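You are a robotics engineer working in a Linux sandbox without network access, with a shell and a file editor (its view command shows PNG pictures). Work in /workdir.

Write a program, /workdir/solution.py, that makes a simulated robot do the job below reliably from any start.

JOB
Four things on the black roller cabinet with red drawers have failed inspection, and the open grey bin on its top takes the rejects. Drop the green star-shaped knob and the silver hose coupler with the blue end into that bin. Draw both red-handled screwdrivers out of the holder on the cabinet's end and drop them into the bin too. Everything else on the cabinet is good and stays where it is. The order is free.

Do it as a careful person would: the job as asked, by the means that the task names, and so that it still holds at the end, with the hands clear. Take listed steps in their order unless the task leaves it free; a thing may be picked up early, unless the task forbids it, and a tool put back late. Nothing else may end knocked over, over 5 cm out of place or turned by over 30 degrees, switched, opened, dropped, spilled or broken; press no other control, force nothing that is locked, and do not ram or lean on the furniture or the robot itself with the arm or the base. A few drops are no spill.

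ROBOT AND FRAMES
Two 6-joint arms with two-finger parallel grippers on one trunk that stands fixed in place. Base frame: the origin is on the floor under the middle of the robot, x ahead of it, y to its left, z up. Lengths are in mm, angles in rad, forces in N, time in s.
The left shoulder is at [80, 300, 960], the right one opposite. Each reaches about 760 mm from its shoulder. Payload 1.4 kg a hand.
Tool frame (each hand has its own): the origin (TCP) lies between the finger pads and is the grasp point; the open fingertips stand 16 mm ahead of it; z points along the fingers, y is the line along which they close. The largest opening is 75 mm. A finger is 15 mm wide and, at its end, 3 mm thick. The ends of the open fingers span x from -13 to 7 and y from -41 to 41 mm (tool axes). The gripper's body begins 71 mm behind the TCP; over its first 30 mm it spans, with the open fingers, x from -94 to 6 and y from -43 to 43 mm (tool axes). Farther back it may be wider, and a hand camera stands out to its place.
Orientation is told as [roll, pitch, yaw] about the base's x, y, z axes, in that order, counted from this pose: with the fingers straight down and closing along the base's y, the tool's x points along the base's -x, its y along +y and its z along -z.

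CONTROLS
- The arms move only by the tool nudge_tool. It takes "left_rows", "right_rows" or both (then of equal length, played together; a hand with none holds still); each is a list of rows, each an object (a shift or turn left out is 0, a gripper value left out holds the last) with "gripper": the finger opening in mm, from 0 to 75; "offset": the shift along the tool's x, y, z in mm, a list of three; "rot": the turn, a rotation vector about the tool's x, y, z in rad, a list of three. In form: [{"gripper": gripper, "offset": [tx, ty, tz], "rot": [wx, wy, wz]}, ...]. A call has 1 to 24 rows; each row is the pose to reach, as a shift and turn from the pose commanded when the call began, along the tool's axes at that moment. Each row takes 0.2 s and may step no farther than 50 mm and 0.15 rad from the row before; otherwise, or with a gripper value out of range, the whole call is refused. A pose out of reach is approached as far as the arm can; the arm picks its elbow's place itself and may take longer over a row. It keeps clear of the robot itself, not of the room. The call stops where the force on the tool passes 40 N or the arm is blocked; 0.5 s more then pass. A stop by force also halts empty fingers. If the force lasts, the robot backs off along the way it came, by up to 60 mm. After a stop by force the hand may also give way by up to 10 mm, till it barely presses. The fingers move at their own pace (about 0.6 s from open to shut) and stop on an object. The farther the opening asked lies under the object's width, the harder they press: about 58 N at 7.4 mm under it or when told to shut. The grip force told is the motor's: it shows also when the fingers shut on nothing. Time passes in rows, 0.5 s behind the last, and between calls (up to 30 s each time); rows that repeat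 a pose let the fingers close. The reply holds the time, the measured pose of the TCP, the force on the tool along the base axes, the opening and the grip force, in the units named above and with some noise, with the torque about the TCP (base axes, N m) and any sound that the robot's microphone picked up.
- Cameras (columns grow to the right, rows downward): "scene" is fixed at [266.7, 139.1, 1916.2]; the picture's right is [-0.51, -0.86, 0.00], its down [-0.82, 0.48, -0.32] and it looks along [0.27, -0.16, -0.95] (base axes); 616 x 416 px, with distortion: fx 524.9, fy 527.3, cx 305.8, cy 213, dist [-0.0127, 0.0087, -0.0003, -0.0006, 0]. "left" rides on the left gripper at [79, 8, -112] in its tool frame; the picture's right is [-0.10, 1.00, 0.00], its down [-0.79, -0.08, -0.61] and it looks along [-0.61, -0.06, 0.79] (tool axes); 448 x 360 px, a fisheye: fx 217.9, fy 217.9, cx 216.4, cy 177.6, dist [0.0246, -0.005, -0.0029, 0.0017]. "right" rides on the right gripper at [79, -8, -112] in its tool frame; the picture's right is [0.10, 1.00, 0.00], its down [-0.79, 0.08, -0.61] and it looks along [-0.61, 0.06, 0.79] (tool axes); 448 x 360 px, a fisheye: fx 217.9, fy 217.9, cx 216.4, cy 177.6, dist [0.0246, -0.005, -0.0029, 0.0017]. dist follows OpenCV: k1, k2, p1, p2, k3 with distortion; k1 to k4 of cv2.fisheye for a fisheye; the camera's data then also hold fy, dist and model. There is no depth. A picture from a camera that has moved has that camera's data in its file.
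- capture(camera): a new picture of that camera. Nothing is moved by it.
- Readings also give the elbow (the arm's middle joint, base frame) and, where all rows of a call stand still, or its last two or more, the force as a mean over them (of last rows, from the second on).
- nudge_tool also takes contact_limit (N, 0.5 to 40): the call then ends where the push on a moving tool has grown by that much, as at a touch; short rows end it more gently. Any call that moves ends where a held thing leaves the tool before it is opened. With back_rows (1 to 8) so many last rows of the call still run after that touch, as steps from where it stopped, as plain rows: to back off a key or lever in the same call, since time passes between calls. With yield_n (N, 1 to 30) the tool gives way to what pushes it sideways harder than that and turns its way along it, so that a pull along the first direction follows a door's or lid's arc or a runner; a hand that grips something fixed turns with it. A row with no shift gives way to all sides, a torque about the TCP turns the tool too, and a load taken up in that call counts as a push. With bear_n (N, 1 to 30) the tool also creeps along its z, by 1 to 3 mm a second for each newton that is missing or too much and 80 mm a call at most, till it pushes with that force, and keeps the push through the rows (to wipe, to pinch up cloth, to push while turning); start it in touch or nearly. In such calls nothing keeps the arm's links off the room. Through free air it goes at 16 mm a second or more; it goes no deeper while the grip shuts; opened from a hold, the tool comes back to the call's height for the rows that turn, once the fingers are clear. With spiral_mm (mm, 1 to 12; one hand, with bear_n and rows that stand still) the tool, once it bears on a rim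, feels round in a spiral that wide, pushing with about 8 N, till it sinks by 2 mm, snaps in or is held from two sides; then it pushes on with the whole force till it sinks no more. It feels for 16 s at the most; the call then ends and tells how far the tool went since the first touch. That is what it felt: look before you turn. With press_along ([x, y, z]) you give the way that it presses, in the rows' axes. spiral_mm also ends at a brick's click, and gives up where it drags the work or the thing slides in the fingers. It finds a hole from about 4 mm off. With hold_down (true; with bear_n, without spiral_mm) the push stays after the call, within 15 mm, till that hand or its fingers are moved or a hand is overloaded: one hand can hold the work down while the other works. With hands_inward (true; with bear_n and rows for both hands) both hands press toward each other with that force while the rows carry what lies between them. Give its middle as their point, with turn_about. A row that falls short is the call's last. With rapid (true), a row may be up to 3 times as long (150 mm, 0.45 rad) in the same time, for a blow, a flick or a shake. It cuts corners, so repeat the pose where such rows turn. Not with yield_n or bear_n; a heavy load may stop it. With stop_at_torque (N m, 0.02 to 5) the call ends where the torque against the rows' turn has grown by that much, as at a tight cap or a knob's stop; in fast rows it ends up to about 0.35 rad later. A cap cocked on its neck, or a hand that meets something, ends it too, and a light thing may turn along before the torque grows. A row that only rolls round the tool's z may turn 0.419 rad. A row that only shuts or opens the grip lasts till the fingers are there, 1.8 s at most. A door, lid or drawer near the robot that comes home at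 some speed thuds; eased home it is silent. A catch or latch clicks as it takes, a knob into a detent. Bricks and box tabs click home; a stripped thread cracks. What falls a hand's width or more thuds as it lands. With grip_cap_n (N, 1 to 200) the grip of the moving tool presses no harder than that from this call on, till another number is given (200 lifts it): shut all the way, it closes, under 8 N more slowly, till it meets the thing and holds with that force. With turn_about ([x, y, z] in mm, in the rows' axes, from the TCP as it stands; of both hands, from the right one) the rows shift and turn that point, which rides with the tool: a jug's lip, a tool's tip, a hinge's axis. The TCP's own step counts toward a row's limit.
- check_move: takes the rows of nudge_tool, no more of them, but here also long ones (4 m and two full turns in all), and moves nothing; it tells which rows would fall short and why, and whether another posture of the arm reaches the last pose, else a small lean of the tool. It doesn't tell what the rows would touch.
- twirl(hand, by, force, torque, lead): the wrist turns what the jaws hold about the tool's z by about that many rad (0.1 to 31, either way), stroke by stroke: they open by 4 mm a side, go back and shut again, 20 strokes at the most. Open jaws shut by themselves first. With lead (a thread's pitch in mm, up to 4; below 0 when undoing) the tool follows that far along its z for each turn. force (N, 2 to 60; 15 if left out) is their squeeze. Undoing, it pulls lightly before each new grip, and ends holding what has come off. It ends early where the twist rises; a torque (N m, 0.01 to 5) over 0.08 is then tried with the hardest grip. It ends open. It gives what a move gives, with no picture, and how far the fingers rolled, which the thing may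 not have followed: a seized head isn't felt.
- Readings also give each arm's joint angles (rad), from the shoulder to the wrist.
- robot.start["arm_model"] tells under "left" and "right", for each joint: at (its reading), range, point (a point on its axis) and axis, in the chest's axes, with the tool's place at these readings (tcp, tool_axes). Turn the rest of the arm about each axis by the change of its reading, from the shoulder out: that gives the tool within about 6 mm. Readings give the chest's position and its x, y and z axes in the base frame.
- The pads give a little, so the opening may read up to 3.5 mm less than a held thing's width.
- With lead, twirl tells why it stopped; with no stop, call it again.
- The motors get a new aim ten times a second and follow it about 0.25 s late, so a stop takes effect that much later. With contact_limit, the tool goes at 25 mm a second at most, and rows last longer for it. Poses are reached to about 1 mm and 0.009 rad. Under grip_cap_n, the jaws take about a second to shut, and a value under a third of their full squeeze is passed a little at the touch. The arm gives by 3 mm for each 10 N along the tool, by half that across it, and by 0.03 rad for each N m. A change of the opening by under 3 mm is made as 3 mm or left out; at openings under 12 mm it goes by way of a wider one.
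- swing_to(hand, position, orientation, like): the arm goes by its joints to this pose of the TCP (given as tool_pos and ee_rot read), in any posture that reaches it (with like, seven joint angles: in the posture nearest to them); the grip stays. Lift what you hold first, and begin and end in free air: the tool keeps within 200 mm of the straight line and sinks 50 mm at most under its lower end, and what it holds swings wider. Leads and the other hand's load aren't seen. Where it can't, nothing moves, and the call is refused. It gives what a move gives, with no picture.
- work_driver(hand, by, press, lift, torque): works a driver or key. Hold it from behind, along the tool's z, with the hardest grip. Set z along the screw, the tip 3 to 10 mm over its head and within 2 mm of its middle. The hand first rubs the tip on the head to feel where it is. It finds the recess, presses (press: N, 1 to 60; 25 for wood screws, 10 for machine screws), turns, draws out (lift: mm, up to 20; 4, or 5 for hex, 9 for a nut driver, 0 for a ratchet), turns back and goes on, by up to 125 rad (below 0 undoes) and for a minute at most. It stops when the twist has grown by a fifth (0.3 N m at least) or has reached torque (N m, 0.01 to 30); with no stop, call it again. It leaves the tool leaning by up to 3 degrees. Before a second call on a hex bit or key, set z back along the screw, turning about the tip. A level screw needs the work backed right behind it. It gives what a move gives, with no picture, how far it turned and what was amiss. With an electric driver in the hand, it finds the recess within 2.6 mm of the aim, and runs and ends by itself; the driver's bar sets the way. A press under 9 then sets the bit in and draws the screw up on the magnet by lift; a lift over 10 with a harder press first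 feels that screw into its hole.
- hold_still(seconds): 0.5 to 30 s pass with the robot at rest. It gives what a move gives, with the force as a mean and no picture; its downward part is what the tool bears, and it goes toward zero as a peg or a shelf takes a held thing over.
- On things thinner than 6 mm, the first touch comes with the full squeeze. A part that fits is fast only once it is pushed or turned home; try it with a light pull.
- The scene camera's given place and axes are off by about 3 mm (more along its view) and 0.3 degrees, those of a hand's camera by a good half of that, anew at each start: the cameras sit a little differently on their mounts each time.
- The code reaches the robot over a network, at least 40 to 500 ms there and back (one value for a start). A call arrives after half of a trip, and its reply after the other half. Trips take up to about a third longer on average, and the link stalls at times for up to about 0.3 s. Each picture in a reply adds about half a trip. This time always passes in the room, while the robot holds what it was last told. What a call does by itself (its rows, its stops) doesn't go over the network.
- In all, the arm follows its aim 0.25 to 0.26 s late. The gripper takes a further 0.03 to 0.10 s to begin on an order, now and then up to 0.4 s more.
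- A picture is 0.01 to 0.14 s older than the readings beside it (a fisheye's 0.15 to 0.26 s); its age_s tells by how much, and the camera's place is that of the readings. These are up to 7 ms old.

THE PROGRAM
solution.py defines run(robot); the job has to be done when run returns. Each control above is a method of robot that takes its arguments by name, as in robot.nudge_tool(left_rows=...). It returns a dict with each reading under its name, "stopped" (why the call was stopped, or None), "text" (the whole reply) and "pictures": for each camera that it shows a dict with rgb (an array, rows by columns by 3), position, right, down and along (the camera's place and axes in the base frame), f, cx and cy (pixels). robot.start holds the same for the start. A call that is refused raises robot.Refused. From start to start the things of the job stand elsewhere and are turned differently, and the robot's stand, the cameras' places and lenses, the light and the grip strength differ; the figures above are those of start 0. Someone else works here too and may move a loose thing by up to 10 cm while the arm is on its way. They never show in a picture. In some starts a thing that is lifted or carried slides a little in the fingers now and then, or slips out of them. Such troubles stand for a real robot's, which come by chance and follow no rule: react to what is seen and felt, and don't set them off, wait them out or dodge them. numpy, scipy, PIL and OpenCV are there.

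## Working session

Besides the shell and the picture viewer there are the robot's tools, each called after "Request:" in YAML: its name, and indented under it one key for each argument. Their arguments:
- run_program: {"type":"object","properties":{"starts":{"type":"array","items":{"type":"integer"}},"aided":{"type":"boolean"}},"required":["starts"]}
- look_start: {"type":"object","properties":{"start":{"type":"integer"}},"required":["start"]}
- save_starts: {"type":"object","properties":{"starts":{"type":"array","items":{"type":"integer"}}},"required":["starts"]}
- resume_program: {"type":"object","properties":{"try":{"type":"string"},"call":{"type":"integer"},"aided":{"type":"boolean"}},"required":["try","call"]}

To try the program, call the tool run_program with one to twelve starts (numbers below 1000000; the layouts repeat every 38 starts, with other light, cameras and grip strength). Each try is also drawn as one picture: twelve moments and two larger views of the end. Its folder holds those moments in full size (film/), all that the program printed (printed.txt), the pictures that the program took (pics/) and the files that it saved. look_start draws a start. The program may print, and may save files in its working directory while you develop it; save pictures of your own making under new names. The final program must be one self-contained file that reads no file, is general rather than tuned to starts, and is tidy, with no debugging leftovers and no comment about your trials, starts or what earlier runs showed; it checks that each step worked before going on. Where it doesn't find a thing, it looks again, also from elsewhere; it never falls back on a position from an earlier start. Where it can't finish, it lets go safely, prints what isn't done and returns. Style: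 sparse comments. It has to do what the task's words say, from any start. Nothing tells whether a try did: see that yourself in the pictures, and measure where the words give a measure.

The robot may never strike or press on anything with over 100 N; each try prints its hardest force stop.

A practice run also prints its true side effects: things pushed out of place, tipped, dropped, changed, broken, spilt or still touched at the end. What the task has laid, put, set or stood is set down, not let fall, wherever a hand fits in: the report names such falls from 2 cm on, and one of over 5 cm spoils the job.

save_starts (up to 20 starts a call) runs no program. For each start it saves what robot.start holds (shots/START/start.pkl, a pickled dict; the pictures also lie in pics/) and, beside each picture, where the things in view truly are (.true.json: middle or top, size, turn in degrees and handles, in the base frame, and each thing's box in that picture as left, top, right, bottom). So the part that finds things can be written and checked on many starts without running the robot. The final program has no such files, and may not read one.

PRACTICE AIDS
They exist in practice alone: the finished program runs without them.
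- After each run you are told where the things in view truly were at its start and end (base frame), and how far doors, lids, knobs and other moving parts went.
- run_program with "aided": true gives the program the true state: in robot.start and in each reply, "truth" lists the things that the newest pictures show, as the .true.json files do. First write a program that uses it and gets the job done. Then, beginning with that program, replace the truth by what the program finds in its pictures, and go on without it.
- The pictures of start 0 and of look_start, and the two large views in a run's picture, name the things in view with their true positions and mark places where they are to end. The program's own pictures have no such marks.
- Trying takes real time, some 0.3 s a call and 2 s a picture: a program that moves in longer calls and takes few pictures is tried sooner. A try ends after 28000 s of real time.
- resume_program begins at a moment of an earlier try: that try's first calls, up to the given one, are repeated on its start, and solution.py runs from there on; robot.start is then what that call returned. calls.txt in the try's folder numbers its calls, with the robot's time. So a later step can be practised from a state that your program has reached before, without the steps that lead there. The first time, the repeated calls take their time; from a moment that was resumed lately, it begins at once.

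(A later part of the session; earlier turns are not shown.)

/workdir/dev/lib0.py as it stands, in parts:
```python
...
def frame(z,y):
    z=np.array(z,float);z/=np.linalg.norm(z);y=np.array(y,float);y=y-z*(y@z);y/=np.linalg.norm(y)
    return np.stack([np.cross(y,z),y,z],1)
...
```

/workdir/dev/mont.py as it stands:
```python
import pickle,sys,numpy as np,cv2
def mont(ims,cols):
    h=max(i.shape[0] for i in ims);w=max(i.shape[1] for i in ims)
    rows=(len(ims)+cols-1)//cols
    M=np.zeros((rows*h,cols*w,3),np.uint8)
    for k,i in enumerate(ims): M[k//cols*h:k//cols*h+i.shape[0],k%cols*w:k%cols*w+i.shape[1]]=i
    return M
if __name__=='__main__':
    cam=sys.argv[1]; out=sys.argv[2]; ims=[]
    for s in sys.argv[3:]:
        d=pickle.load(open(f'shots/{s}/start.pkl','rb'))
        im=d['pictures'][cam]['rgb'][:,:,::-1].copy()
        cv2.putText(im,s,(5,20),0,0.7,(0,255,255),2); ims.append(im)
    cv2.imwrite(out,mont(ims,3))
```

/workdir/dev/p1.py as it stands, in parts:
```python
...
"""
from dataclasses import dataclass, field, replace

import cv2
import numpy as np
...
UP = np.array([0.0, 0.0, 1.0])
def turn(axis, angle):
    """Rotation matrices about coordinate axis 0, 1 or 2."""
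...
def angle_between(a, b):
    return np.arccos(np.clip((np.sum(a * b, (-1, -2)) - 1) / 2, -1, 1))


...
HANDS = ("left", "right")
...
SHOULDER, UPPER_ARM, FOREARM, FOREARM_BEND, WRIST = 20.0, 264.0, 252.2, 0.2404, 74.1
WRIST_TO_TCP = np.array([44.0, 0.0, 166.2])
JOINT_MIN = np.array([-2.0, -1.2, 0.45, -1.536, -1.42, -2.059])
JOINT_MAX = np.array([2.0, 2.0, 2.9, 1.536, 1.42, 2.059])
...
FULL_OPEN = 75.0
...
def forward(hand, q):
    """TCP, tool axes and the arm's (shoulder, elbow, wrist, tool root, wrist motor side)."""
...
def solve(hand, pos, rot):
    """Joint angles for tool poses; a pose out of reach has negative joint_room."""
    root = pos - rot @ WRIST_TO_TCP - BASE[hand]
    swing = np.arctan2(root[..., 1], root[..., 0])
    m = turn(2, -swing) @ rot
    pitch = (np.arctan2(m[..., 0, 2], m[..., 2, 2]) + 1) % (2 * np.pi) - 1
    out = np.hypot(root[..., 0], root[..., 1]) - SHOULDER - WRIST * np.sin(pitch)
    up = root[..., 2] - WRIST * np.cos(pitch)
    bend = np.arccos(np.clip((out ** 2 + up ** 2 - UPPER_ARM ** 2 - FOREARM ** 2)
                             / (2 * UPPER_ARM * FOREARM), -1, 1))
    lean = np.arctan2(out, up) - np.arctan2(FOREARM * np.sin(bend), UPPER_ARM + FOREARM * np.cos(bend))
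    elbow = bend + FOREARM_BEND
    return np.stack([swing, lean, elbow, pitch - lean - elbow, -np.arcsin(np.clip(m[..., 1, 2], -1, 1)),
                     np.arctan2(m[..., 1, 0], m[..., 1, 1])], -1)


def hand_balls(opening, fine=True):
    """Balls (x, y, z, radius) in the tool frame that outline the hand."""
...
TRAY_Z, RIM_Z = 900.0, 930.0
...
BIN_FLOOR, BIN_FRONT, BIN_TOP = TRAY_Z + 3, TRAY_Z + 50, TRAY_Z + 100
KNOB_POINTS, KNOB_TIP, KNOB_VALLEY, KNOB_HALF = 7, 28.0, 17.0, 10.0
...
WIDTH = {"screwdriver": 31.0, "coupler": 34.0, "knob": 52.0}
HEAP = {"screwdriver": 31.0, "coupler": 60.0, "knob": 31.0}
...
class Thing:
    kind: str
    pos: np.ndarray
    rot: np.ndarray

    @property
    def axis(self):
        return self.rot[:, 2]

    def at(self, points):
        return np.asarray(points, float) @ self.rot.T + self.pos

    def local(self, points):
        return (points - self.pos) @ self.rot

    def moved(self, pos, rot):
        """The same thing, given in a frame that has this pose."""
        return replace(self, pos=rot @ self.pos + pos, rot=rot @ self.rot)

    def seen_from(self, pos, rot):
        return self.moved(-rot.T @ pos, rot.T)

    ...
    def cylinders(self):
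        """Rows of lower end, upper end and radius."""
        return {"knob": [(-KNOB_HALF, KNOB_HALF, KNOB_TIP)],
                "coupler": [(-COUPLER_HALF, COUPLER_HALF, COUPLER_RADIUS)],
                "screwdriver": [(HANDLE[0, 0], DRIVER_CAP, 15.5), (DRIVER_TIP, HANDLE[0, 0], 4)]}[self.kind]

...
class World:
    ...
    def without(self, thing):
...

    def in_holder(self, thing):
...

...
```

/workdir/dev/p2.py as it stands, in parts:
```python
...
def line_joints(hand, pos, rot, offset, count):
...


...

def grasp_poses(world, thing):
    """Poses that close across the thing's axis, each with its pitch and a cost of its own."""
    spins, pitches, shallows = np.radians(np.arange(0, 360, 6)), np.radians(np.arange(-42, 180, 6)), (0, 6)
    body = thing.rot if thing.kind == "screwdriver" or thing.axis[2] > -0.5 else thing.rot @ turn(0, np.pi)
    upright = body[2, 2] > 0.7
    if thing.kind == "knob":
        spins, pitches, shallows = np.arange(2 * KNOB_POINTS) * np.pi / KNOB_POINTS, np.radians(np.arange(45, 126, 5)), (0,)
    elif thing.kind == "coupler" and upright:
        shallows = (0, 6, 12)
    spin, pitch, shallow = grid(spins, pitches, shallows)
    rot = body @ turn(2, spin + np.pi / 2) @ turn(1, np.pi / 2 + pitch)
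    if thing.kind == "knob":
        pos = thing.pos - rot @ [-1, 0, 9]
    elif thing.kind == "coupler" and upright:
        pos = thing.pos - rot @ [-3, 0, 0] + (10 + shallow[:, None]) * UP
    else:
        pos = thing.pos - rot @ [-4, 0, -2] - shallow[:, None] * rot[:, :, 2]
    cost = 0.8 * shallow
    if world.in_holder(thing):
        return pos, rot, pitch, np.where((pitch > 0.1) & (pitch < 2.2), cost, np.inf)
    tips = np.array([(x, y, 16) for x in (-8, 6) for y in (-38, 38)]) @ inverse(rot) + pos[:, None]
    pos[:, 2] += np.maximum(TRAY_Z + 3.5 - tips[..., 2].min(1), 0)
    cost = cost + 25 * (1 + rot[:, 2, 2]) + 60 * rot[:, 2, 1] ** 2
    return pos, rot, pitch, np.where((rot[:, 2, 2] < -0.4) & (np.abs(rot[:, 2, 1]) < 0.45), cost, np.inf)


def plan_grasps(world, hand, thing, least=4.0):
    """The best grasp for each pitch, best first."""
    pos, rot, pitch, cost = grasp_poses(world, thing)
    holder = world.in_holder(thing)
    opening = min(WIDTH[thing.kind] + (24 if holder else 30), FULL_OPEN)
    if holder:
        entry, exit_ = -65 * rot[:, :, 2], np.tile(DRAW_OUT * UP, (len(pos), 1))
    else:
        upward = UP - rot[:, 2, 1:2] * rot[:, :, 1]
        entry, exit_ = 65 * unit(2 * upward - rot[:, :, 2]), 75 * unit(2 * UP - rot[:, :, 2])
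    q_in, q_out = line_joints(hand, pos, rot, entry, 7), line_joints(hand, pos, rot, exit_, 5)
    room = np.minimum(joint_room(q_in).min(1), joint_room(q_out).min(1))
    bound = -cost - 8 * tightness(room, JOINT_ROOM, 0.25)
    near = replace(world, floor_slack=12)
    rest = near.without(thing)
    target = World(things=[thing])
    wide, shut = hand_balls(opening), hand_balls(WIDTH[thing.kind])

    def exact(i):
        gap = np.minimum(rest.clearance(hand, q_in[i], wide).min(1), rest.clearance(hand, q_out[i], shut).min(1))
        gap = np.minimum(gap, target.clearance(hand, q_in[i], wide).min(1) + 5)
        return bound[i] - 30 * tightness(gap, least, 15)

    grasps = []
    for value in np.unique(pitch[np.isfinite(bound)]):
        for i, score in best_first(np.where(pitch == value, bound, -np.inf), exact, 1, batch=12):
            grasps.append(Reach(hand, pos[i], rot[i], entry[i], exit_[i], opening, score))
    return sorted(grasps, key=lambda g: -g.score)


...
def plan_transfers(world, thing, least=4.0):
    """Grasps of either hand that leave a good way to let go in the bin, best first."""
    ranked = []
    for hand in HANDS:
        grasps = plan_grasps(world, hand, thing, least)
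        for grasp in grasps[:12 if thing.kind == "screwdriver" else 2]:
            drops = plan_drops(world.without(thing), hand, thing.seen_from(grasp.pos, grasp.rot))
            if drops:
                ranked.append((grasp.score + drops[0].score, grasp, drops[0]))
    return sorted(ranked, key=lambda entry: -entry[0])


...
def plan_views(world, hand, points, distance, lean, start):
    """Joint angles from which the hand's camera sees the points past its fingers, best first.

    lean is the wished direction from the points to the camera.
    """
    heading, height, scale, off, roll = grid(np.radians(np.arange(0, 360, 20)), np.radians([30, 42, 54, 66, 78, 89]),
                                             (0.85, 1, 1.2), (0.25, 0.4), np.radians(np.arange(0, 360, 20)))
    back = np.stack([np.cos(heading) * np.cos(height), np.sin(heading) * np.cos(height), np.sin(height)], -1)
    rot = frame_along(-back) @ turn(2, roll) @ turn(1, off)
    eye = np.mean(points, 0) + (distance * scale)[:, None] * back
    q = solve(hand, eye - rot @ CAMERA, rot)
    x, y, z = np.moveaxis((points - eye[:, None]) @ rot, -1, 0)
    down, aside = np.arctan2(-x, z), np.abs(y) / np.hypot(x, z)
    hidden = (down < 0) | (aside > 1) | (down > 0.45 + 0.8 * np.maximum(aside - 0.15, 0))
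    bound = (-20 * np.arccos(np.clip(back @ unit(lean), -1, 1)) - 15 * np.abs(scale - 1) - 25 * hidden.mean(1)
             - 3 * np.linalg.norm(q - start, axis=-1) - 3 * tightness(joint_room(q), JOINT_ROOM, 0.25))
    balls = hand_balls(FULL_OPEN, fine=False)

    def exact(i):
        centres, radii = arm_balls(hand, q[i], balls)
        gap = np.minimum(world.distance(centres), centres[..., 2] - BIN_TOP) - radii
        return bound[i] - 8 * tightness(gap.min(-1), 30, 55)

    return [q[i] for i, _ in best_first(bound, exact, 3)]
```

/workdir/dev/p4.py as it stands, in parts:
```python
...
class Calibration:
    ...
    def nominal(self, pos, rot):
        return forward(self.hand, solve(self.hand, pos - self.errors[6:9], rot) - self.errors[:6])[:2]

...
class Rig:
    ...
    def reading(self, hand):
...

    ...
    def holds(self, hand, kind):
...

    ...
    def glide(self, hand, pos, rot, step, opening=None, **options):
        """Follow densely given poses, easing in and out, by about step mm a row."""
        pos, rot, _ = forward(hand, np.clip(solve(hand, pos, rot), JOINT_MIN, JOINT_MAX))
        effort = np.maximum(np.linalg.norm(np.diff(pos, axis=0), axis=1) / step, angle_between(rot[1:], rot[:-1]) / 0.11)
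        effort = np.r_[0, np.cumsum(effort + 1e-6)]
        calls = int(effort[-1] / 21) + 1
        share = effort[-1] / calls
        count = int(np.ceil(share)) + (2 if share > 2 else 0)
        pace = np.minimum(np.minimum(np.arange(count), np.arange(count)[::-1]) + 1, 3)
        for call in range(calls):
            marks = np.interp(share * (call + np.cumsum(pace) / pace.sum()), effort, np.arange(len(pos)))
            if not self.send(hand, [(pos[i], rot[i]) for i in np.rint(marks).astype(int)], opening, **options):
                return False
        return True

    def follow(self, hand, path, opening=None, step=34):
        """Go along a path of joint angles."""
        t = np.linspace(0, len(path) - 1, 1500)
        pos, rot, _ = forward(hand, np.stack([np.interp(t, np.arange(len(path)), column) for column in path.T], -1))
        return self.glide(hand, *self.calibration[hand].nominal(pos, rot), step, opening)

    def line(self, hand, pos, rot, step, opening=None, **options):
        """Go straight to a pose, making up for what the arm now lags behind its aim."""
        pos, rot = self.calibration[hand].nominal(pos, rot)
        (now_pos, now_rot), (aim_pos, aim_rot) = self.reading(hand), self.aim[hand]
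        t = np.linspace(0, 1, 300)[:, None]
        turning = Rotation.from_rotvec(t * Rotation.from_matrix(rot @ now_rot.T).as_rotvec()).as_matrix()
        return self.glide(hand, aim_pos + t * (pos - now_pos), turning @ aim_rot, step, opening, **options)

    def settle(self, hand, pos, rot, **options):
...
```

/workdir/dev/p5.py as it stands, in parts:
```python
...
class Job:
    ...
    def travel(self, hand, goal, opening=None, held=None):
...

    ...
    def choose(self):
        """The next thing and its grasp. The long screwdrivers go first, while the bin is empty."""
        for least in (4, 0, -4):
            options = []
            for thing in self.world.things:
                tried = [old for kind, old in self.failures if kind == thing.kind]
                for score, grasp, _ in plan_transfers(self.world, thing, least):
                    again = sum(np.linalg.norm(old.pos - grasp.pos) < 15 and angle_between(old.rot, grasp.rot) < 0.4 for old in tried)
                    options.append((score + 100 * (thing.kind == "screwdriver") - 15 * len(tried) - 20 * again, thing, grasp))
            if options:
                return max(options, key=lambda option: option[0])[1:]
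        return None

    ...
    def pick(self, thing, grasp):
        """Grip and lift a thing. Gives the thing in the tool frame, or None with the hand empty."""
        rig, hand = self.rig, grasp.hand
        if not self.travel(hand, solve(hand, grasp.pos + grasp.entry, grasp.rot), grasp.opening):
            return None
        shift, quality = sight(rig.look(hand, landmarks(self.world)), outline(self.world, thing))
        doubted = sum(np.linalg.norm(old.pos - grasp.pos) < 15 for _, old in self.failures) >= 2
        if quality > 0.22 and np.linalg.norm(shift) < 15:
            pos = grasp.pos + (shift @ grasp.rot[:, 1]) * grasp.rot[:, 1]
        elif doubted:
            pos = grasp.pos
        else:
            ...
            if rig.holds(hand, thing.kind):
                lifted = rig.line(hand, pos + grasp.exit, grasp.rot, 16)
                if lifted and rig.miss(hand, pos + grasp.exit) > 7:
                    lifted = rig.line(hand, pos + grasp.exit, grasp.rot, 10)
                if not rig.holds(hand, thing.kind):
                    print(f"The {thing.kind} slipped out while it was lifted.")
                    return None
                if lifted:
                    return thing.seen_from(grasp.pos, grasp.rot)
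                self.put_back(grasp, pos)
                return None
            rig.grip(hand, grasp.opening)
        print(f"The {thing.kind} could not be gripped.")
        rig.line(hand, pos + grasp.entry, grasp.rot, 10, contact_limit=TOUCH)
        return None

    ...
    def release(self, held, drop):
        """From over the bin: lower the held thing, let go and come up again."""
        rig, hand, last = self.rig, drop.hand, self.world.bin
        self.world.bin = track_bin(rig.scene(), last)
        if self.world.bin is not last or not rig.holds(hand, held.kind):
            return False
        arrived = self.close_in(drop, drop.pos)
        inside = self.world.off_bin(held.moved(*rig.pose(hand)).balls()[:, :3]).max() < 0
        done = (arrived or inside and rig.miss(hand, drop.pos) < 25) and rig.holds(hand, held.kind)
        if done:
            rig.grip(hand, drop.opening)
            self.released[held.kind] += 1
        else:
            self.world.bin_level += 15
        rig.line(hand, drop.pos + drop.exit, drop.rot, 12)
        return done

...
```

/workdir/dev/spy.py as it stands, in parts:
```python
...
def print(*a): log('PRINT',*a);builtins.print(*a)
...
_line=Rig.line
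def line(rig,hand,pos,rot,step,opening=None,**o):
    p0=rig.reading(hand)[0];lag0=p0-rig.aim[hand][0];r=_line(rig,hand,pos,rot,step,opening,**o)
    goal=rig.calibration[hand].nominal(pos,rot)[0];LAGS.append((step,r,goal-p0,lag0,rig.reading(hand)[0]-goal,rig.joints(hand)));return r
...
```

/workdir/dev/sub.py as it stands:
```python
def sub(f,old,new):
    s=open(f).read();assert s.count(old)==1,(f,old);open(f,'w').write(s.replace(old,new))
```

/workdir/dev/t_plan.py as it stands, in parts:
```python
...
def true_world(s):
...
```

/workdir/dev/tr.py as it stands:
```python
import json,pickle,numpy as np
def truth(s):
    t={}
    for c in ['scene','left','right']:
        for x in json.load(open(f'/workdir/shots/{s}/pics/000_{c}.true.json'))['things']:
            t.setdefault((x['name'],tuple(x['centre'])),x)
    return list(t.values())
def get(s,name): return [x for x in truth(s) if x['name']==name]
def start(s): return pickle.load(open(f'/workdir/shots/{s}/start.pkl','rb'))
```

```bash
cd /workdir/dev && cat t_plan.py big.py show.py
```

```text
import time,sys
exec(open('p1.py').read()+open('p2.py').read())
from tr import truth,get,start
def true_world(s):
    sd=np.array([x['centre'][:2] for x in get(s,'screwdriver')]);o=sd.mean(0)
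    a=0 if abs(sd[0,0]-sd[1,0])<3 else -np.pi/4
    c=turn(2,a)@[18,-111,0]+[*o,0];b=get(s,'order bin')[0];k=get(s,'star knob')[0];cp=get(s,'quick coupler')[0]
    w=World(on_tray('cabinet',c[0],c[1],a),on_tray('bin',*b['centre'][:2],np.radians(b['yaw'])),111.)
    w.clutter=[(355,500,-185,35,975)]
    w.things=[Thing('screwdriver',np.array([*p,985.]),np.eye(3)) for p in sd]+[Thing('knob',np.array(k['centre']),turn(2,np.radians(k['yaw']))),Thing('coupler',np.array(cp['centre']),np.eye(3))]
    return w
def desc(w,t,r):
    sc,g,d=r;held=t.seen_from(g.pos,g.rot);at=held.moved(d.pos,d.rot)
    return f"{g.hand[0]} g{g.score:.0f} d{d.score:.0f} pit{np.degrees(np.arcsin(-g.rot[2,2])):.0f} z{at.pos[2]:.0f}"+(f" sl{np.degrees(np.arcsin(at.axis[2])):.0f} tip{at.at([0,0,-185])[2]:.0f} yz{abs(d.rot[2,1]):.1f}" if t.kind=='screwdriver' else '')
if __name__=='__main__':
  for s in (list(map(int,sys.argv[1:])) or range(38)):
    w=true_world(s);t0=time.time();out=[]
    for kinds in (['screwdriver'],['screwdriver'],['coupler','knob'],['coupler','knob']):
        R=[(r[0],t) for t in w.things if t.kind in kinds for r in [plan_transfers(w,t)] if r]
        if not R: out.append('NONE');continue
        r,t=max(R,key=lambda x:x[0][0]);out.append(t.kind[0].upper()+' '+desc(w,t,r));w=w.without(t);w.bin_level=max(w.bin_level,BIN_FLOOR+HEAP[t.kind])
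    print(s,' | '.join(out),f'{time.time()-t0:.0f}s',flush=True)
import pickle,cv2,sys
from mont import mont
L=pickle.load(open(f'../runs/{sys.argv[1]}/log.pkl','rb'))
ims=[]
for k,c,p,r in L:
    if str(k) in sys.argv[2:]:
        im=p['rgb'][:,:,::-1].copy()
        im=cv2.resize(im,None,fx=1.5,fy=1.5,interpolation=cv2.INTER_CUBIC)
        cv2.putText(im,f'{k} {c}',(5,20),0,.6,(0,255,255),2);ims.append(im)
cv2.imwrite('../view/a.png',mont(ims,2))
import pickle,cv2,sys
from mont import mont
L=pickle.load(open(f'../runs/{sys.argv[1]}/log.pkl','rb'))
if len(sys.argv)==2: print([(k,c[0]) for k,c,p,r in L]);sys.exit()
ims=[]
for k,c,p,r in L:
    if str(k) in sys.argv[2:]:
        im=p['rgb'][:,:,::-1].copy()
        if c=='scene': im=cv2.resize(im,(448,302),interpolation=cv2.INTER_AREA)
        cv2.putText(im,f'{k} {c}',(5,20),0,.6,(0,255,255),2);ims.append(im)
cv2.imwrite('../view/a.png',mont(ims,4))
```

```bash
cd /workdir/dev && python3 show.py 013_start10 | tail -c 400; python3 show.py 013_start13 | tail -c 300; python3 show.py 013_start37 | tail -c 500
python3 - <<'E'
import pickle,cv2
from mont import mont
ims=[]
for run,ks in (('013_start10',[169]),('013_start13',[138]),('013_start37',[84])):
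    L=pickle.load(open(f'../runs/{run}/log.pkl','rb'))
    for k,c,p,r in L:
        if k in ks:
            im=p['rgb'][:,:,::-1].copy();cv2.putText(im,f'{run} {k} {c}',(5,20),0,.6,(0,255,255),2);ims.append(im)
cv2.imwrite('../view/a.png',mont(ims,2))
E
```

```text
's'), (29, 'r'), (38, 's'), (40, 'l'), (47, 's'), (50, 'r'), (58, 's'), (64, 's'), (67, 'r'), (75, 's'), (81, 's'), (83, 'r'), (94, 's'), (97, 'r'), (99, 'r'), (102, 'r'), (105, 'l'), (116, 's'), (119, 'r'), (121, 'r'), (124, 'r'), (127, 'l'), (129, 'l'), (132, 'l'), (135, 'l'), (144, 's'), (150, 's'), (153, 'r'), (155, 'r'), (158, 'r'), (161, 'l'), (169, 's'), (172, 'r'), (174, 'r'), (176, 'r')]
l'), (18, 'r'), (21, 'r'), (24, 'r'), (27, 's'), (29, 'r'), (38, 's'), (40, 'r'), (42, 's'), (44, 'l'), (55, 's'), (57, 'r'), (65, 's'), (73, 's'), (75, 'l'), (84, 's'), (92, 's'), (94, 'r'), (103, 's'), (105, 'l'), (114, 's'), (116, 'r'), (118, 'r'), (120, 'r'), (123, 'r'), (132, 's'), (138, 's')]
[(5, 's'), (6, 's'), (7, 's'), (9, 'l'), (11, 'l'), (14, 'l'), (17, 'r'), (19, 'r'), (22, 'r'), (25, 's'), (27, 'l'), (36, 's'), (39, 'r'), (47, 's'), (55, 's'), (57, 'l'), (65, 's'), (73, 's'), (75, 'l'), (84, 's'), (86, 'l'), (88, 'l'), (91, 'l'), (95, 'l'), (104, 's'), (107, 'l'), (109, 'l'), (111, 'l'), (115, 'l'), (122, 's'), (128, 's'), (130, 'l'), (139, 's'), (141, 'l'), (143, 'l'), (146, 'l'), (149, 'l'), (156, 's'), (162, 's')]
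```

View /workdir/view/a.png

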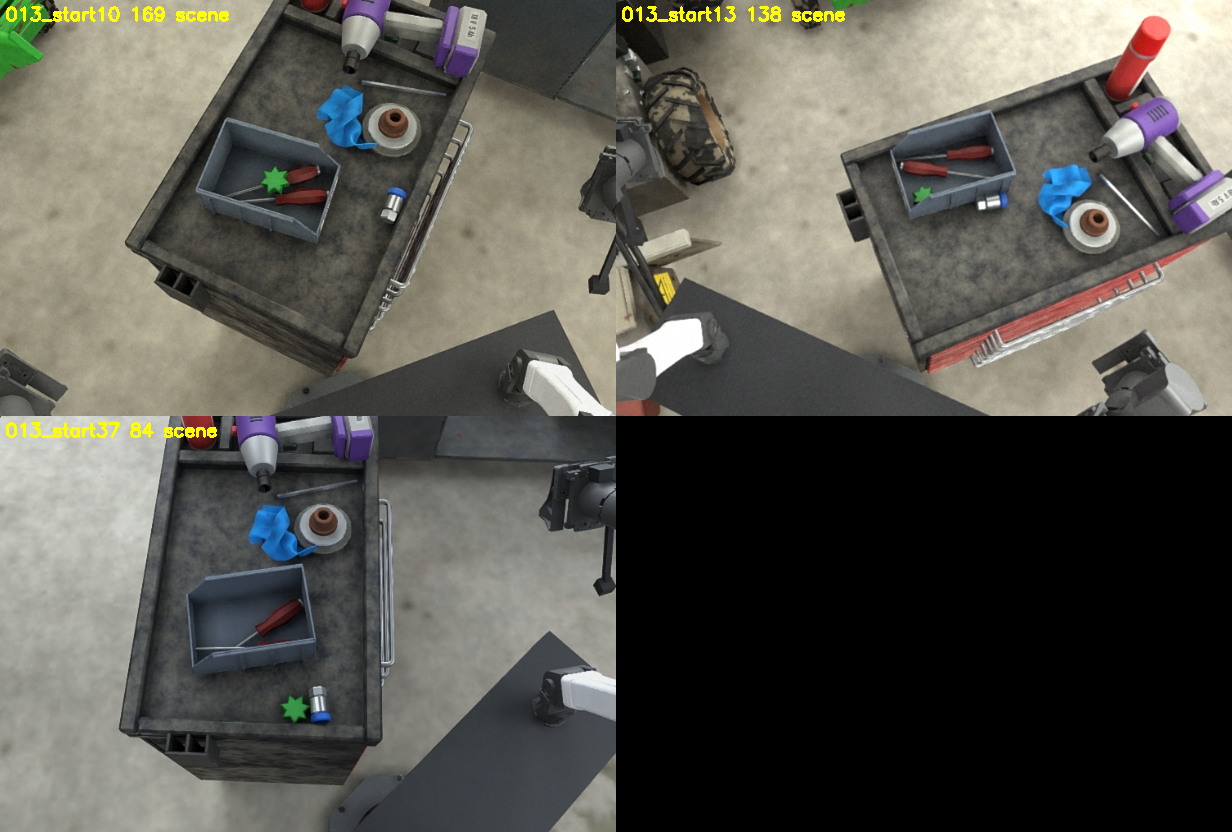

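```bash
cd /workdir/dev && grep -h "PRINT" ../runs/00[89]*/trace.txt ../runs/01[0-2]*/trace.txt | grep -v "In the bin" | sort | uniq -c | sort -rn | cut -c1-170; grep -n "WIDTH\|holds(" p*.py | cut -c1-170; for s in 3 28 31 33; do echo "== $s"; grep "PRINT\|STOP\|FAILED" ../runs/013_start$s/trace.txt | sed 's/  */ /g' | cut -c1-170; done
```

```text
     11 PRINT All four rejects are in the bin.
      4 PRINT The knob could not be gripped.
      4 PRINT The coupler is not where it was.
      2 PRINT The knob is not where it was.
      2 PRINT Not done. Not seen in the bin: 1 coupler
      1 PRINT What is left is out of the hands' reach.
      1 PRINT There is no way into the bin with the knob.
      1 PRINT Not done: 1 knob not in the bin.
      1 PRINT Not done: 1 coupler not in the bin.
      1 PRINT Let go in the bin and not found outside it, but its colour does not show there: 2 screwdriver.
      1 PRINT A move was refused: row 1 steps farther than a row can; nothing moved
p1.py:165:WIDTH = {"screwdriver": 31.0, "coupler": 34.0, "knob": 52.0}
p2.py:75:    opening = min(WIDTH[thing.kind] + (24 if holder else 30), FULL_OPEN)
p2.py:87:    wide, shut = hand_balls(opening), hand_balls(WIDTH[thing.kind])
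p2.py:136:    opening = min(WIDTH[held.kind] + (24 if driver else 18), FULL_OPEN)
p3b.py:111:    return ends + [(rot, TRAY_Z + WIDTH[kind] / 2) for rot in lying]
p4.py:71:    def holds(self, hand, kind):
p4.py:72:        return self.readings[hand + "_finger_force"] > 8 and abs(self.opening(hand) - WIDTH[kind]) < 0.25 * WIDTH[kind]
p5.py:154:            if rig.holds(hand, thing.kind):
p5.py:158:                if not rig.holds(hand, thing.kind):
p5.py:182:                if not rig.holds(hand, held.kind):
p5.py:194:        if self.world.bin is not last or not rig.holds(hand, held.kind):
p5.py:198:        done = (arrived or inside and rig.miss(hand, drop.pos) < 25) and rig.holds(hand, held.kind)
== 3
PRINT INJECT screwdriver ('carry', 0.33706251449656266)
TRAVEL FAILED
PRINT The screwdriver slipped out while it was carried.
PRINT INJECT coupler ('carry', 0.43838844019636625)
TRAVEL FAILED
PRINT The coupler slipped out while it was carried.
PRINT INJECT knob ('carry', 0.26358667774464567)
TRAVEL FAILED
PRINT The knob slipped out while it was carried.
PRINT In the bin: 2 screwdriver.
PRINT In the bin: 1 coupler.
PRINT In the bin: 1 knob.
== 28
PRINT INJECT screwdriver ('carry', 0.34474260325193296)
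TRAVEL FAILED
PRINT The screwdriver slipped out while it was carried.
PRINT INJECT coupler ('carry', 0.06142357032247853)
TRAVEL FAILED
PRINT The coupler slipped out while it was carried.
PRINT INJECT knob ('carry', 0.27286570585919145)
TRAVEL FAILED
PRINT The knob slipped out while it was carried.
PRINT The knob could not be gripped.
PRINT In the bin: 2 screwdriver.
PRINT In the bin: 1 coupler.
PRINT In the bin: 1 knob.
== 31
PRINT INJECT screwdriver ('carry', 0.21330979694397473)
TRAVEL FAILED
PRINT The screwdriver slipped out while it was carried.
PRINT INJECT coupler ('lift', 0.7208577287735375)
PRINT The coupler slipped out while it was lifted.
PRINT The knob could not be gripped.
PRINT INJECT knob ('carry', 0.22142904284314635)
TRAVEL FAILED
PRINT The knob slipped out while it was carried.
PRINT Not done: 1 screwdriver not in the bin.
PRINT In the bin: 1 coupler.
PRINT In the bin: 1 knob.
== 33
PRINT INJECT screwdriver ('carry', 0.1650212228942041)
TRAVEL FAILED
PRINT The screwdriver slipped out while it was carried.
PRINT INJECT coupler ('carry', 0.4876406669900019)
TRAVEL FAILED
PRINT The coupler slipped out while it was carried.
PRINT INJECT knob ('lift', 0.8290044018696484)
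PRINT The knob slipped out while it was lifted.
PRINT Not done: 1 screwdriver not in the bin.
PRINT In the bin: 1 coupler.
PRINT In the bin: 1 knob.
```

```bash
cd /workdir/dev && sed -n 36,84p ../runs/013_start13/trace.txt | sed 's/  */ /g' | cut -c1-230
```

```text
CHOOSE ('sc[426. 136.8 985. ]', 'right', array([422.1, 133. , 983.5]), array([ 0.6, 0.6, -0.5]), -7)
PLAN {'screwdriver': ('lift', 0.6360399930887273), 'coupler': ('lift', 0.9560133662926146), 'knob': ('lift', 0.9858094280281355)}
 #28 85.7 r n19 [388.1, 86.7, 1012.8] F[-0.8, -2.1, 0.7] op55.0 g0.1 
 #29 shot right
LOOK pa1(0.82) co0(0.00) kn0(0.00) bi3(0.87) n 11 [-0.4 0.1 -0.3 -2.4 -0.8 3.2] [-9.2 -2. -0.2]
 #30 87.4 r n1 [387.6, 89.3, 1007.3] F[-2.7, -3.4, -1.1] op55.0 g0.0 
 #31 90.0 r n7 [408.7, 113.0, 981.8] F[-6.0, -7.5, -3.6] op55.0 g0.1 
 #32 92.3 r n7 [425.4, 128.8, 975.7] F[-4.0, -4.0, -0.4] op55.0 g0.0 
CLOSE_IN True [421.6 133.5 983.5] [-0.7 0.1 0.5] -7
 #33 94.2 r n4 [426.9, 129.2, 977.2] F[-1.9, -1.7, -0.1] op29.5 g57.1 
PRINT INJECT screwdriver ('lift', 0.6360399930887273)
 #34 96.8 r n9 [425.6, 128.0, 1062.1] F[-1.7, -2.0, -3.4] op29.5 g57.1 
 #35 98.8 r n4 [427.0, 129.5, 1066.9] F[-2.3, -2.2, -1.7] op74.9 g0.1 
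 #36 100.8 r n4 [427.4, 130.2, 1068.4] F[-1.4, -2.5, -1.6] op0.0 g39.7 
PRINT The screwdriver slipped out while it was lifted.
 #37 106.0 r n20 [296.8, -439.0, 1120.2] F[0.8, 1.3, 1.4] op0.0 g39.7 
 #38 shot scene co[ 361 -152 932]t0 bi[595 -13 950]t0 kn[359 -29 910]t0 sc[425 134 900]t93 sc[448 164 910]t90
SURVEY True dict_values([0, 0, 0]) sc[423.1 135.5 985. ] sc[447.9 160.2 985. ] co[ 362.8 -155.1 932. ] kn[361. -31. 910.] bi[598.3 -14.9 0. ]
CHOOSE ('sc[423.1 135.5 985. ]', 'right', array([419.4, 133.1, 981.4]), array([ 0.8, 0.5, -0.1]), -17)
 #39 114.3 r n23 [372.4, 94.6, 982.0] F[0.0, -1.6, 2.1] op55.0 g0.1 
 #40 shot right
LOOK pa22(0.41) co0(0.00) kn0(0.00) bi81(0.64) n 11 [-0.4 0.1 -0.3 -2.4 -0.8 3.2] [-9.2 -2. -0.2]
PRINT The screwdriver is not where it was.
 #41 120.7 r n23 [295.7, -439.0, 1119.9] F[-1.6, -0.1, -5.0] op55.0 g0.1 
 #42 shot scene co[ 361 -152 932]t0 bi[595 -13 950]t0 kn[359 -29 910]t0 sc[425 134 900]t93 sc[448 164 910]t90
SURVEY True dict_values([0, 0, 0]) sc[423.1 135.3 985. ] sc[447.9 160. 985. ] co[ 362.7 -155.3 932. ] kn[361.3 -31. 910. ] bi[598.4 -15.2 0. ]
CHOOSE ('sc[423.1 135.3 985. ]', 'left', array([417.8, 133.3, 984.7]), array([ 0.7, 0.3, -0.7]), -31)
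 #43 127.0 l n14 [370.7, 109.5, 1038.3] F[-0.3, 2.7, -1.3] op55.0 g0.0 
 #44 shot left
LOOK pa3(0.73) co0(0.00) kn2(0.37) bi1(0.83) n 11 [ 0.3 0.8 -0.6 2.9 -0.2 0.2] [ 7. -4. 0.2]
 #45 128.9 l n2 [370.9, 111.9, 1030.3] F[2.2, -3.4, 1.5] op55.0 g0.1 
 #46 130.0 l n1 [369.8, 113.2, 1033.2] F[2.6, -4.8, 3.2] op55.0 g0.0 
 #47 132.8 l n7 [398.5, 128.7, 1011.7] F[0.9, -2.9, 3.1] op55.0 g0.0 
 #48 135.3 l n8 [415.0, 132.4, 992.1] F[-0.1, -2.1, 2.2] op55.0 g0.0 
CLOSE_IN True [417. 135.4 984.7] [-0.3 -0. 1.3] -31
 #49 137.1 l n4 [413.7, 136.3, 991.4] F[-4.8, 2.1, 1.7] op30.5 g55.0 
 #50 139.6 l n12 [416.1, 137.3, 997.2] F[-2.8, 3.8, -1.4] op28.6 g55.5 STOP stopped in row 9 (left hand): the force on the tool passed its limit at 40 N (the readings are from after the stop); the commanded pose is now the measure
 #51 141.4 l n5 [414.4, 137.9, 998.4] F[-2.7, 2.0, 4.7] op28.3 g55.4 
 #52 143.2 l n4 [413.8, 135.3, 998.2] F[-1.4, 0.9, 2.6] op55.2 g0.1 
 #53 146.6 l n9 [368.2, 112.8, 1019.3] F[2.1, -1.5, -1.8] op55.2 g0.1 
 #54 150.5 l n14 [314.5, 448.3, 1153.3] F[3.0, 0.0, 3.9] op55.2 g0.1 
 #55 shot scene co[ 361 -152 932]t0 bi[595 -13 950]t0 kn[359 -29 910]t0 sc[425 135 900]t93 sc[448 164 910]t90
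SURVEY True dict_values([0, 0, 0]) sc[423.2 136.2 985. ] sc[448. 160.8 985. ] co[ 363. -155.4 932. ] kn[361.1 -30.9 910. ] bi[598.4 -15.2 0. ]
CHOOSE ('sc[423.2 136.2 985. ]', 'right', array([419.3, 132.3, 983.5]), array([ 0.6, 0.6, -0.5]), -7)
 #56 158.4 r n19 [386.1, 88.4, 1014.5] F[-0.4, -0.6, 1.8] op55.0 g0.1 
 #57 shot right
LOOK pa3(0.69) co0(0.00) kn0(0.00) bi4(0.86) n 12 [-0.6 0.2 -0.3 -2.5 -0.9 3.1] [-9.6 -1.9 -0.2]
 #58 160.3 r n2 [382.7, 90.6, 1008.3] F[1.0, 1.0, 1.7] op55.0 g0.0 
 #59 163.0 r n7 [403.1, 112.3, 980.0] F[-2.9, -3.2, -1.0] op55.0 g0.0 
```

```bash
cd /workdir/dev && mkdir -p bak && cp p*.py bak/ && cat > e1.py <<'E'
from sub import sub
sub('p1.py','JOINT_MIN = np.array([-2.0, -1.2, 0.45,','JOINT_MIN = np.array([-2.0, -1.2, 0.6,')
sub('p1.py','''    bend = np.arccos(np.clip((out ** 2 + up ** 2 - UPPER_ARM ** 2 - FOREARM ** 2)
                             / (2 * UPPER_ARM * FOREARM), -1, 1))''','''    stretch = (out ** 2 + up ** 2 - UPPER_ARM ** 2 - FOREARM ** 2) / (2 * UPPER_ARM * FOREARM)
    bend = np.arccos(np.clip(stretch, -1, 0.98))''')
sub('p1.py','''    def at(self, points):
        return np.asarray''','''    @property
    def width(self):
        """Between the fingers, of a thing that is given in the tool frame."""
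        low, high, _ = self.cylinders()[0]
        return high - low if abs(self.axis[1]) > 0.7 else WIDTH[self.kind]

    def at(self, points):
        return np.asarray''')
sub('p2.py','''def grasp_poses(world, thing):
    """Poses that close across the thing's axis, each with its pitch and a cost of its own."""''','''def grasp_poses(world, thing, endwise):
    """Poses that close across the thing's axis, or endwise along it, each with its pitch and a cost of its own."""''')
sub('p2.py','''    if thing.kind == "knob":
        spins, pitches, shallows = np.arange(2 * KNOB_POINTS) * np.pi / KNOB_POINTS, np.radians(np.arange(45, 126, 5)), (0,)
    elif''','''    if endwise:
        pitches = (-np.pi / 2, np.pi / 2)
    elif thing.kind == "knob":
        spins, pitches = np.arange(2 * KNOB_POINTS) * np.pi / KNOB_POINTS, np.radians(np.arange(45, 126, 5))
        shallows = (0,)
    elif''')
sub('p2.py','''    rot = body @ turn(2, spin + np.pi / 2) @ turn(1, np.pi / 2 + pitch)
''','''    rot = body @ turn(2, spin + np.pi / 2) @ (turn(0, pitch) if endwise else turn(1, np.pi / 2 + pitch))
''')
sub('p2.py','''    pos[:, 2] += np.maximum(TRAY_Z + 3.5 - tips[..., 2].min(1), 0)
    cost = cost + 25 * (1 + rot[:, 2, 2]) + 60 * rot[:, 2, 1] ** 2
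    return pos, rot, pitch, np.where((rot[:, 2, 2] < -0.4) & (np.abs(rot[:, 2, 1]) < 0.45), cost, np.inf)
''','''    raised = np.maximum(TRAY_Z + 3.5 - tips[..., 2].min(1), 0)
    cost = cost + 0.8 * raised + 25 * (1 + rot[:, 2, 2]) + 60 * rot[:, 2, 1] ** 2
    sound = (rot[:, 2, 2] < -0.4) & (np.abs(rot[:, 2, 1]) < 0.45) & (raised + shallow < 12.5)
    return pos + raised[:, None] * UP, rot, pitch, np.where(sound, cost, np.inf)
''')
sub('p2.py','''def plan_grasps(world, hand, thing, least=4.0):
    """The best grasp for each pitch, best first."""
    pos, rot, pitch, cost = grasp_poses(world, thing)
    holder = world.in_holder(thing)
    opening = min(WIDTH[thing.kind] + (24 if holder else 30), FULL_OPEN)''','''def plan_grasps(world, hand, thing, endwise, least):
    """The best grasp for each pitch, best first."""
    pos, rot, pitch, cost = grasp_poses(world, thing, endwise)
    holder, width = world.in_holder(thing), thing.seen_from(pos[0], rot[0]).width
    opening = min(width + (24 if holder else 30), FULL_OPEN)''')
sub('p2.py','hand_balls(WIDTH[thing.kind])','hand_balls(width)')
sub('p2.py','opening = min(WIDTH[held.kind] + (24','opening = min(held.width + (24')
sub('p2.py','''    ranked = []
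    for hand in HANDS:
        grasps = plan_grasps(world, hand, thing, least)
        for grasp in grasps[:12 if thing.kind == "screwdriver" else 2]:''','''    ranked, driver = [], thing.kind == "screwdriver"
    for hand, endwise in product(HANDS, (False,) if driver or abs(thing.axis[2]) > 0.45 else (False, True)):
        for grasp in plan_grasps(world, hand, thing, endwise, least)[:12 if driver else 2]:''')
sub('p1.py','from dataclasses import dataclass, field, replace\n','from dataclasses import dataclass, field, replace\nfrom itertools import product\n')
sub('p2.py','(0.85, 1, 1.2), (0.25, 0.4)','(0.85, 1, 1.2, 1.5), (0.25, 0.4)')
sub('p4.py','''    def holds(self, hand, kind):
        return self.readings[hand + "_finger_force"] > 8 and abs(self.opening(hand) - WIDTH[kind]) < 0.25 * WIDTH[kind]''','''    def holds(self, hand, held):
        return self.readings[hand + "_finger_force"] > 8 and abs(self.opening(hand) - held.width) < 0.25 * held.width''')
sub('p4.py','''        """Follow densely given poses, easing in and out, by about step mm a row."""
        pos, rot, _ = forward(hand, np.clip(solve(hand, pos, rot), JOINT_MIN, JOINT_MAX))
        effort = np.maximum(np.linalg.norm(np.diff(pos, axis=0), axis=1) / step, angle_between(rot[1:], rot[:-1]) / 0.11)
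        effort = np.r_[0, np.cumsum(effort + 1e-6)]
''','''        """From the present aim straight to the first of densely given poses and along them, by about step mm a row."""
        aim_pos, aim_rot = self.aim[hand]
        t = np.linspace(0, 1, 300, endpoint=False)[:, None]
        turning = Rotation.from_rotvec(t * Rotation.from_matrix(rot[0] @ aim_rot.T).as_rotvec()).as_matrix()
        pos, rot = np.r_[aim_pos + t * (pos[0] - aim_pos), pos], np.r_[turning @ aim_rot, rot]
        shifts, turns = np.linalg.norm(np.diff(pos, axis=0), axis=1), angle_between(rot[1:], rot[:-1])
        effort = np.r_[0, np.cumsum(np.maximum(shifts / step, turns / 0.11) + 1e-6)]
''')
sub('p4.py','''    def follow(self, hand, path, opening=None, step=34):
        """Go along a path of joint angles."""
        t = np.linspace(0, len(path) - 1, 1500)
        pos, rot, _ = forward(hand, np.stack([np.interp(t, np.arange(len(path)), column) for column in path.T], -1))
        return self.glide(hand, *self.calibration[hand].nominal(pos, rot), step, opening)

    def line(self, hand, pos, rot, step, opening=None, **options):
        """Go straight to a pose, making up for what the arm now lags behind its aim."""
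        pos, rot = self.calibration[hand].nominal(pos, rot)
        (now_pos, now_rot), (aim_pos, aim_rot) = self.reading(hand), self.aim[hand]
        t = np.linspace(0, 1, 300)[:, None]
        turning = Rotation.from_rotvec(t * Rotation.from_matrix(rot @ now_rot.T).as_rotvec()).as_matrix()
        return self.glide(hand, aim_pos + t * (pos - now_pos), turning @ aim_rot, step, opening, **options)
''','''    def follow(self, hand, path, opening=None):
        """Go along a path of joint angles."""
        t = np.linspace(0, len(path) - 1, 1500)
        pos, rot, _ = forward(hand, np.stack([np.interp(t, np.arange(len(path)), column) for column in path.T], -1))
        return self.glide(hand, *self.calibration[hand].nominal(pos, rot), 34, opening)

    def line(self, hand, pos, rot, step, exact=True, **options):
        """Go straight to a pose; if exact, making up for what the arm now lags behind its aim."""
        pos, rot = self.calibration[hand].nominal(pos, rot)
        if exact:
            (now_pos, now_rot), (aim_pos, aim_rot) = self.reading(hand), self.aim[hand]
            pos, rot = pos + aim_pos - now_pos, rot @ now_rot.T @ aim_rot
        return self.glide(hand, pos[None], rot[None], step, **options)
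''')
sub('p4.py','''        return forward(self.hand, solve(self.hand, pos - self.errors[6:9], rot) - self.errors[:6])[:2]''','''        q = solve(self.hand, pos - self.errors[6:9], rot) - self.errors[:6]
        q[..., 3:] = np.clip(q[..., 3:], JOINT_MIN[3:], JOINT_MAX[3:])
        return forward(self.hand, q)[:2]''')
sub('p5.py','''        rig, hand = self.rig, grasp.hand
        if not self.travel(hand, solve(hand, grasp.pos + grasp.entry''','''        rig, hand, held = self.rig, grasp.hand, thing.seen_from(grasp.pos, grasp.rot)
        if not self.travel(hand, solve(hand, grasp.pos + grasp.entry''')
s=open('p5.py').read()
s=s.replace('rig.holds(hand, thing.kind)','rig.holds(hand, held)').replace('rig.holds(hand, held.kind)','rig.holds(hand, held)')
open('p5.py','w').write(s)
sub('p5.py','return thing.seen_from(grasp.pos, grasp.rot)','return held')
sub('p5.py','rig.line(hand, drop.pos + drop.exit, drop.rot, 12)','rig.line(hand, drop.pos + drop.exit, drop.rot, 12, exact=False)')
sub('p5.py','- 20 * again','- 10 * again')
sub('spy.py','''def line(rig,hand,pos,rot,step,opening=None,**o):
    p0=rig.reading(hand)[0];lag0=p0-rig.aim[hand][0];r=_line(rig,hand,pos,rot,step,opening,**o)''','''def line(rig,hand,pos,rot,step,**o):
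    p0=rig.reading(hand)[0];lag0=p0-rig.aim[hand][0];r=_line(rig,hand,pos,rot,step,**o)''')
E
python3 e1.py && (python3 t_plan.py $(seq 0 18) > /tmp/a.txt & python3 t_plan.py $(seq 19 37) > /tmp/b.txt; wait; cat /tmp/a.txt /tmp/b.txt | sed 's/ tip[0-9]*//g; s/ pit[0-9-]*//g; s/ yz[0-9.]*//g')
```

```text
0 S l g-14 d-44 z1058 sl48 | S l g-0 d-42 z1058 sl48 | C l g-3 d-14 z988 | K l g-21 d-9 z992 2s
1 S l g-8 d-36 z1030 sl36 | S l g-1 d-33 z1030 sl36 | C r g-3 d-7 z977 | K l g-10 d-5 z991 3s
2 S r g-14 d-36 z1030 sl36 | S r g-0 d-36 z1030 sl36 | C r g-5 d-12 z989 | K l g-11 d-8 z992 3s
3 S l g-8 d-36 z1030 sl36 | S l g-0 d-35 z1030 sl36 | C l g-3 d-13 z988 | K l g-8 d-8 z991 3s
4 S l g-8 d-22 z978 sl18 | S r g-0 d-26 z996 sl24 | C r g-1 d-8 z976 | K r g-2 d-6 z994 4s
5 S l g-8 d-33 z996 sl24 | S l g-0 d-33 z996 sl24 | C r g-1 d-10 z976 | K l g-8 d-10 z996 2s
6 S l g-8 d-36 z1030 sl36 | S l g-0 d-36 z1045 sl42 | K l g-5 d-9 z962 | C r g-9 d-16 z1000 4s
7 S l g-12 d-36 z1030 sl36 | S l g-0 d-31 z996 sl24 | C r g-1 d-6 z975 | K l g-6 d-5 z988 3s
8 S l g-11 d-42 z1058 sl48 | S l g-0 d-37 z1045 sl42 | K l g-7 d-19 z987 | C r g-26 d-17 z990 4s
9 S r g-17 d-44 z1045 sl42 | S l g-2 d-38 z1045 sl42 | C r g-19 d-3 z978 | K l g-19 d-11 z1004 3s
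10 S r g-18 d-27 z978 sl18 | S r g-0 d-30 z996 sl24 | C r g-1 d-8 z976 | K l g-5 d-5 z989 4s
11 S l g-12 d-35 z1030 sl36 | S l g-0 d-35 z1030 sl36 | C r g-1 d-5 z976 | K l g-19 d-5 z991 3s
12 S l g-11 d-42 z1058 sl48 | S l g-0 d-38 z1045 sl42 | C r g-2 d-11 z975 | NONE 2s
13 S r g-9 d-38 z1030 sl36 | S l g-0 d-28 z996 sl24 | C r g-1 d-13 z975 | K l g-3 d-8 z992 3s
14 S l g-7 d-35 z1030 sl36 | S l g-0 d-34 z1014 sl30 | K r g-2 d-16 z990 | C l g-33 d-6 z978 5s
15 S l g-11 d-41 z1014 sl30 | S l g-0 d-36 z996 sl24 | C r g-2 d-11 z974 | K l g-14 d-11 z1004 2s
16 S r g-14 d-27 z996 sl24 | S r g-0 d-29 z996 sl24 | C r g-4 d-7 z977 | K l g-11 d-20 z1019 3s
17 S l g-11 d-37 z1030 sl36 | S l g-0 d-36 z1030 sl36 | C l g-2 d-12 z977 | K l g-11 d-6 z992 2s
18 S l g-12 d-31 z996 sl24 | S l g-0 d-30 z993 sl18 | C r g-2 d-11 z987 | K l g-4 d-8 z995 2s
19 S r g-13 d-39 z1030 sl36 | S l g-0 d-37 z1045 sl42 | C r g-1 d-16 z999 | K l g-11 d-8 z994 3s
20 S l g-8 d-42 z1058 sl48 | S l g-1 d-36 z1045 sl42 | C r g-1 d-15 z1001 | K r g-5 d-11 z1006 3s
21 S r g-14 d-26 z978 sl18 | S r g-0 d-30 z996 sl24 | K l g-7 d-18 z977 | C r g-23 d-5 z978 3s
22 S r g-7 d-33 z996 sl24 | S r g-0 d-30 z996 sl24 | C r g-2 d-7 z977 | K l g-21 d-5 z986 4s
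23 S l g-8 d-28 z996 sl24 | S l g-0 d-26 z996 sl24 | C r g-3 d-12 z988 | K l g-8 d-8 z988 2s
24 S l g-8 d-33 z1030 sl36 | S l g-1 d-31 z1030 sl36 | C r g-3 d-5 z977 | K l g-9 d-5 z986 3s
25 S l g-10 d-36 z1030 sl36 | S l g-0 d-34 z996 sl24 | C l g-1 d-5 z976 | K l g-4 d-5 z995 3s
26 S r g-18 d-26 z978 sl18 | S r g-0 d-30 z996 sl24 | C r g-1 d-9 z976 | K l g-5 d-5 z989 4s
27 S r g-13 d-36 z1030 sl36 | S l g-0 d-39 z1045 sl42 | C r g-5 d-6 z978 | K l g-26 d-6 z995 3s
28 S l g-10 d-33 z996 sl24 | S l g-0 d-33 z996 sl24 | K r g-12 d-14 z972 | C r g-14 d-13 z968 5s
29 S l g-11 d-42 z1058 sl48 | S l g-0 d-38 z1045 sl42 | C l g-3 d-12 z988 | K l g-6 d-6 z992 3s
30 S l g-14 d-35 z996 sl24 | S l g-0 d-34 z996 sl24 | C r g-1 d-8 z976 | K l g-20 d-8 z988 3s
31 S l g-8 d-33 z996 sl24 | S l g-0 d-33 z996 sl24 | C r g-1 d-10 z976 | K l g-12 d-10 z995 2s
32 S l g-11 d-31 z993 sl18 | S l g-0 d-30 z996 sl24 | C r g-4 d-12 z977 | K l g-13 d-8 z989 2s
33 S l g-8 d-36 z1030 sl36 | S l g-0 d-35 z1030 sl36 | C l g-2 d-5 z976 | K l g-7 d-5 z988 3s
34 S r g-18 d-31 z996 sl24 | S l g-0 d-33 z1030 sl36 | K l g-2 d-11 z965 | C r g-7 d-9 z977 4s
35 S l g-19 d-27 z978 sl18 | S l g-0 d-28 z996 sl24 | C r g-1 d-14 z986 | K r g-6 d-6 z1001 3s
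36 S r g-14 d-36 z1030 sl36 | S l g-0 d-36 z1045 sl42 | C r g-3 d-5 z977 | K r g-16 d-5 z988 4s
37 S l g-8 d-34 z1030 sl36 | S l g-0 d-34 z1030 sl36 | C l g-4 d-5 z977 | K l g-12 d-5 z992 3s
```

```bash
cd /workdir/dev && cat > t_cmp.py <<'E'
import sys,re,numpy as np
tag=sys.argv[1]
src=open('t_plan.py').read().split("if __name__")[0]
if tag=='old': src=src.replace("open('p1.py')","open('bak/p1.py')").replace("open('p2.py')","open('bak/p2.py')")
exec(src)
if tag not in('old','new'): JOINT_MIN[2]=float(tag)
G=[];none=[]
for s in range(38):
    w=true_world(s);row=[]
    for kinds in (['screwdriver'],['screwdriver'],['coupler','knob'],['coupler','knob']):
        R=[(r[0],t) for t in w.things if t.kind in kinds for r in [plan_transfers(w,t)] if r]
        if not R: none.append(s);row+=[np.nan]*4;continue
        r,t=max(R,key=lambda x:x[0][0]);sc,g,d=r;at=t.seen_from(g.pos,g.rot).moved(d.pos,d.rot)
        el=min(line_joints(g.hand,d.pos,d.rot,d.entry,5)[:,2].min(),line_joints(g.hand,g.pos,g.rot,g.exit,5)[:,2].min())
        row+=[g.score,d.score,at.pos[2],el];w=w.without(t);w.bin_level=max(w.bin_level,BIN_FLOOR+HEAP[t.kind])
    G.append(row)
G=np.array(G);np.set_printoptions(precision=2,suppress=True,linewidth=200)
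print(tag,'none',none,'\nmean',np.nanmean(G,0),'\nmin ',np.nanmin(G,0),'\nelbow<.65',(G[:,3::4]<.65).sum(0))
E
python3 t_cmp.py old > /tmp/a.txt & python3 t_cmp.py new > /tmp/b.txt; wait; cat /tmp/a.txt /tmp/b.txt
```

```text
old none [12] 
mean [ -10.94  -34.24 1018.52    0.77   -0.03  -32.68 1015.05    0.76   -3.09   -8.67  976.63    0.81   -9.99   -7.6   989.91    0.84] 
min  [-17.49 -43.53 978.17   0.62  -0.98 -42.42 993.17   0.64 -19.26 -18.23 960.34   0.6  -32.57 -16.55 968.17   0.57] 
elbow<.65 [3 1 8 3]
new none [12] 
mean [ -11.33  -34.71 1017.81    0.88   -0.15  -33.46 1017.69    0.86   -3.29  -10.16  979.52    0.94  -11.95   -7.91  991.73    0.95] 
min  [-19.18 -44.15 978.17   0.77  -1.98 -42.42 993.17   0.74 -19.26 -18.92 961.83   0.72 -32.57 -19.77 968.17   0.8 ] 
elbow<.65 [0 0 0 0]
```

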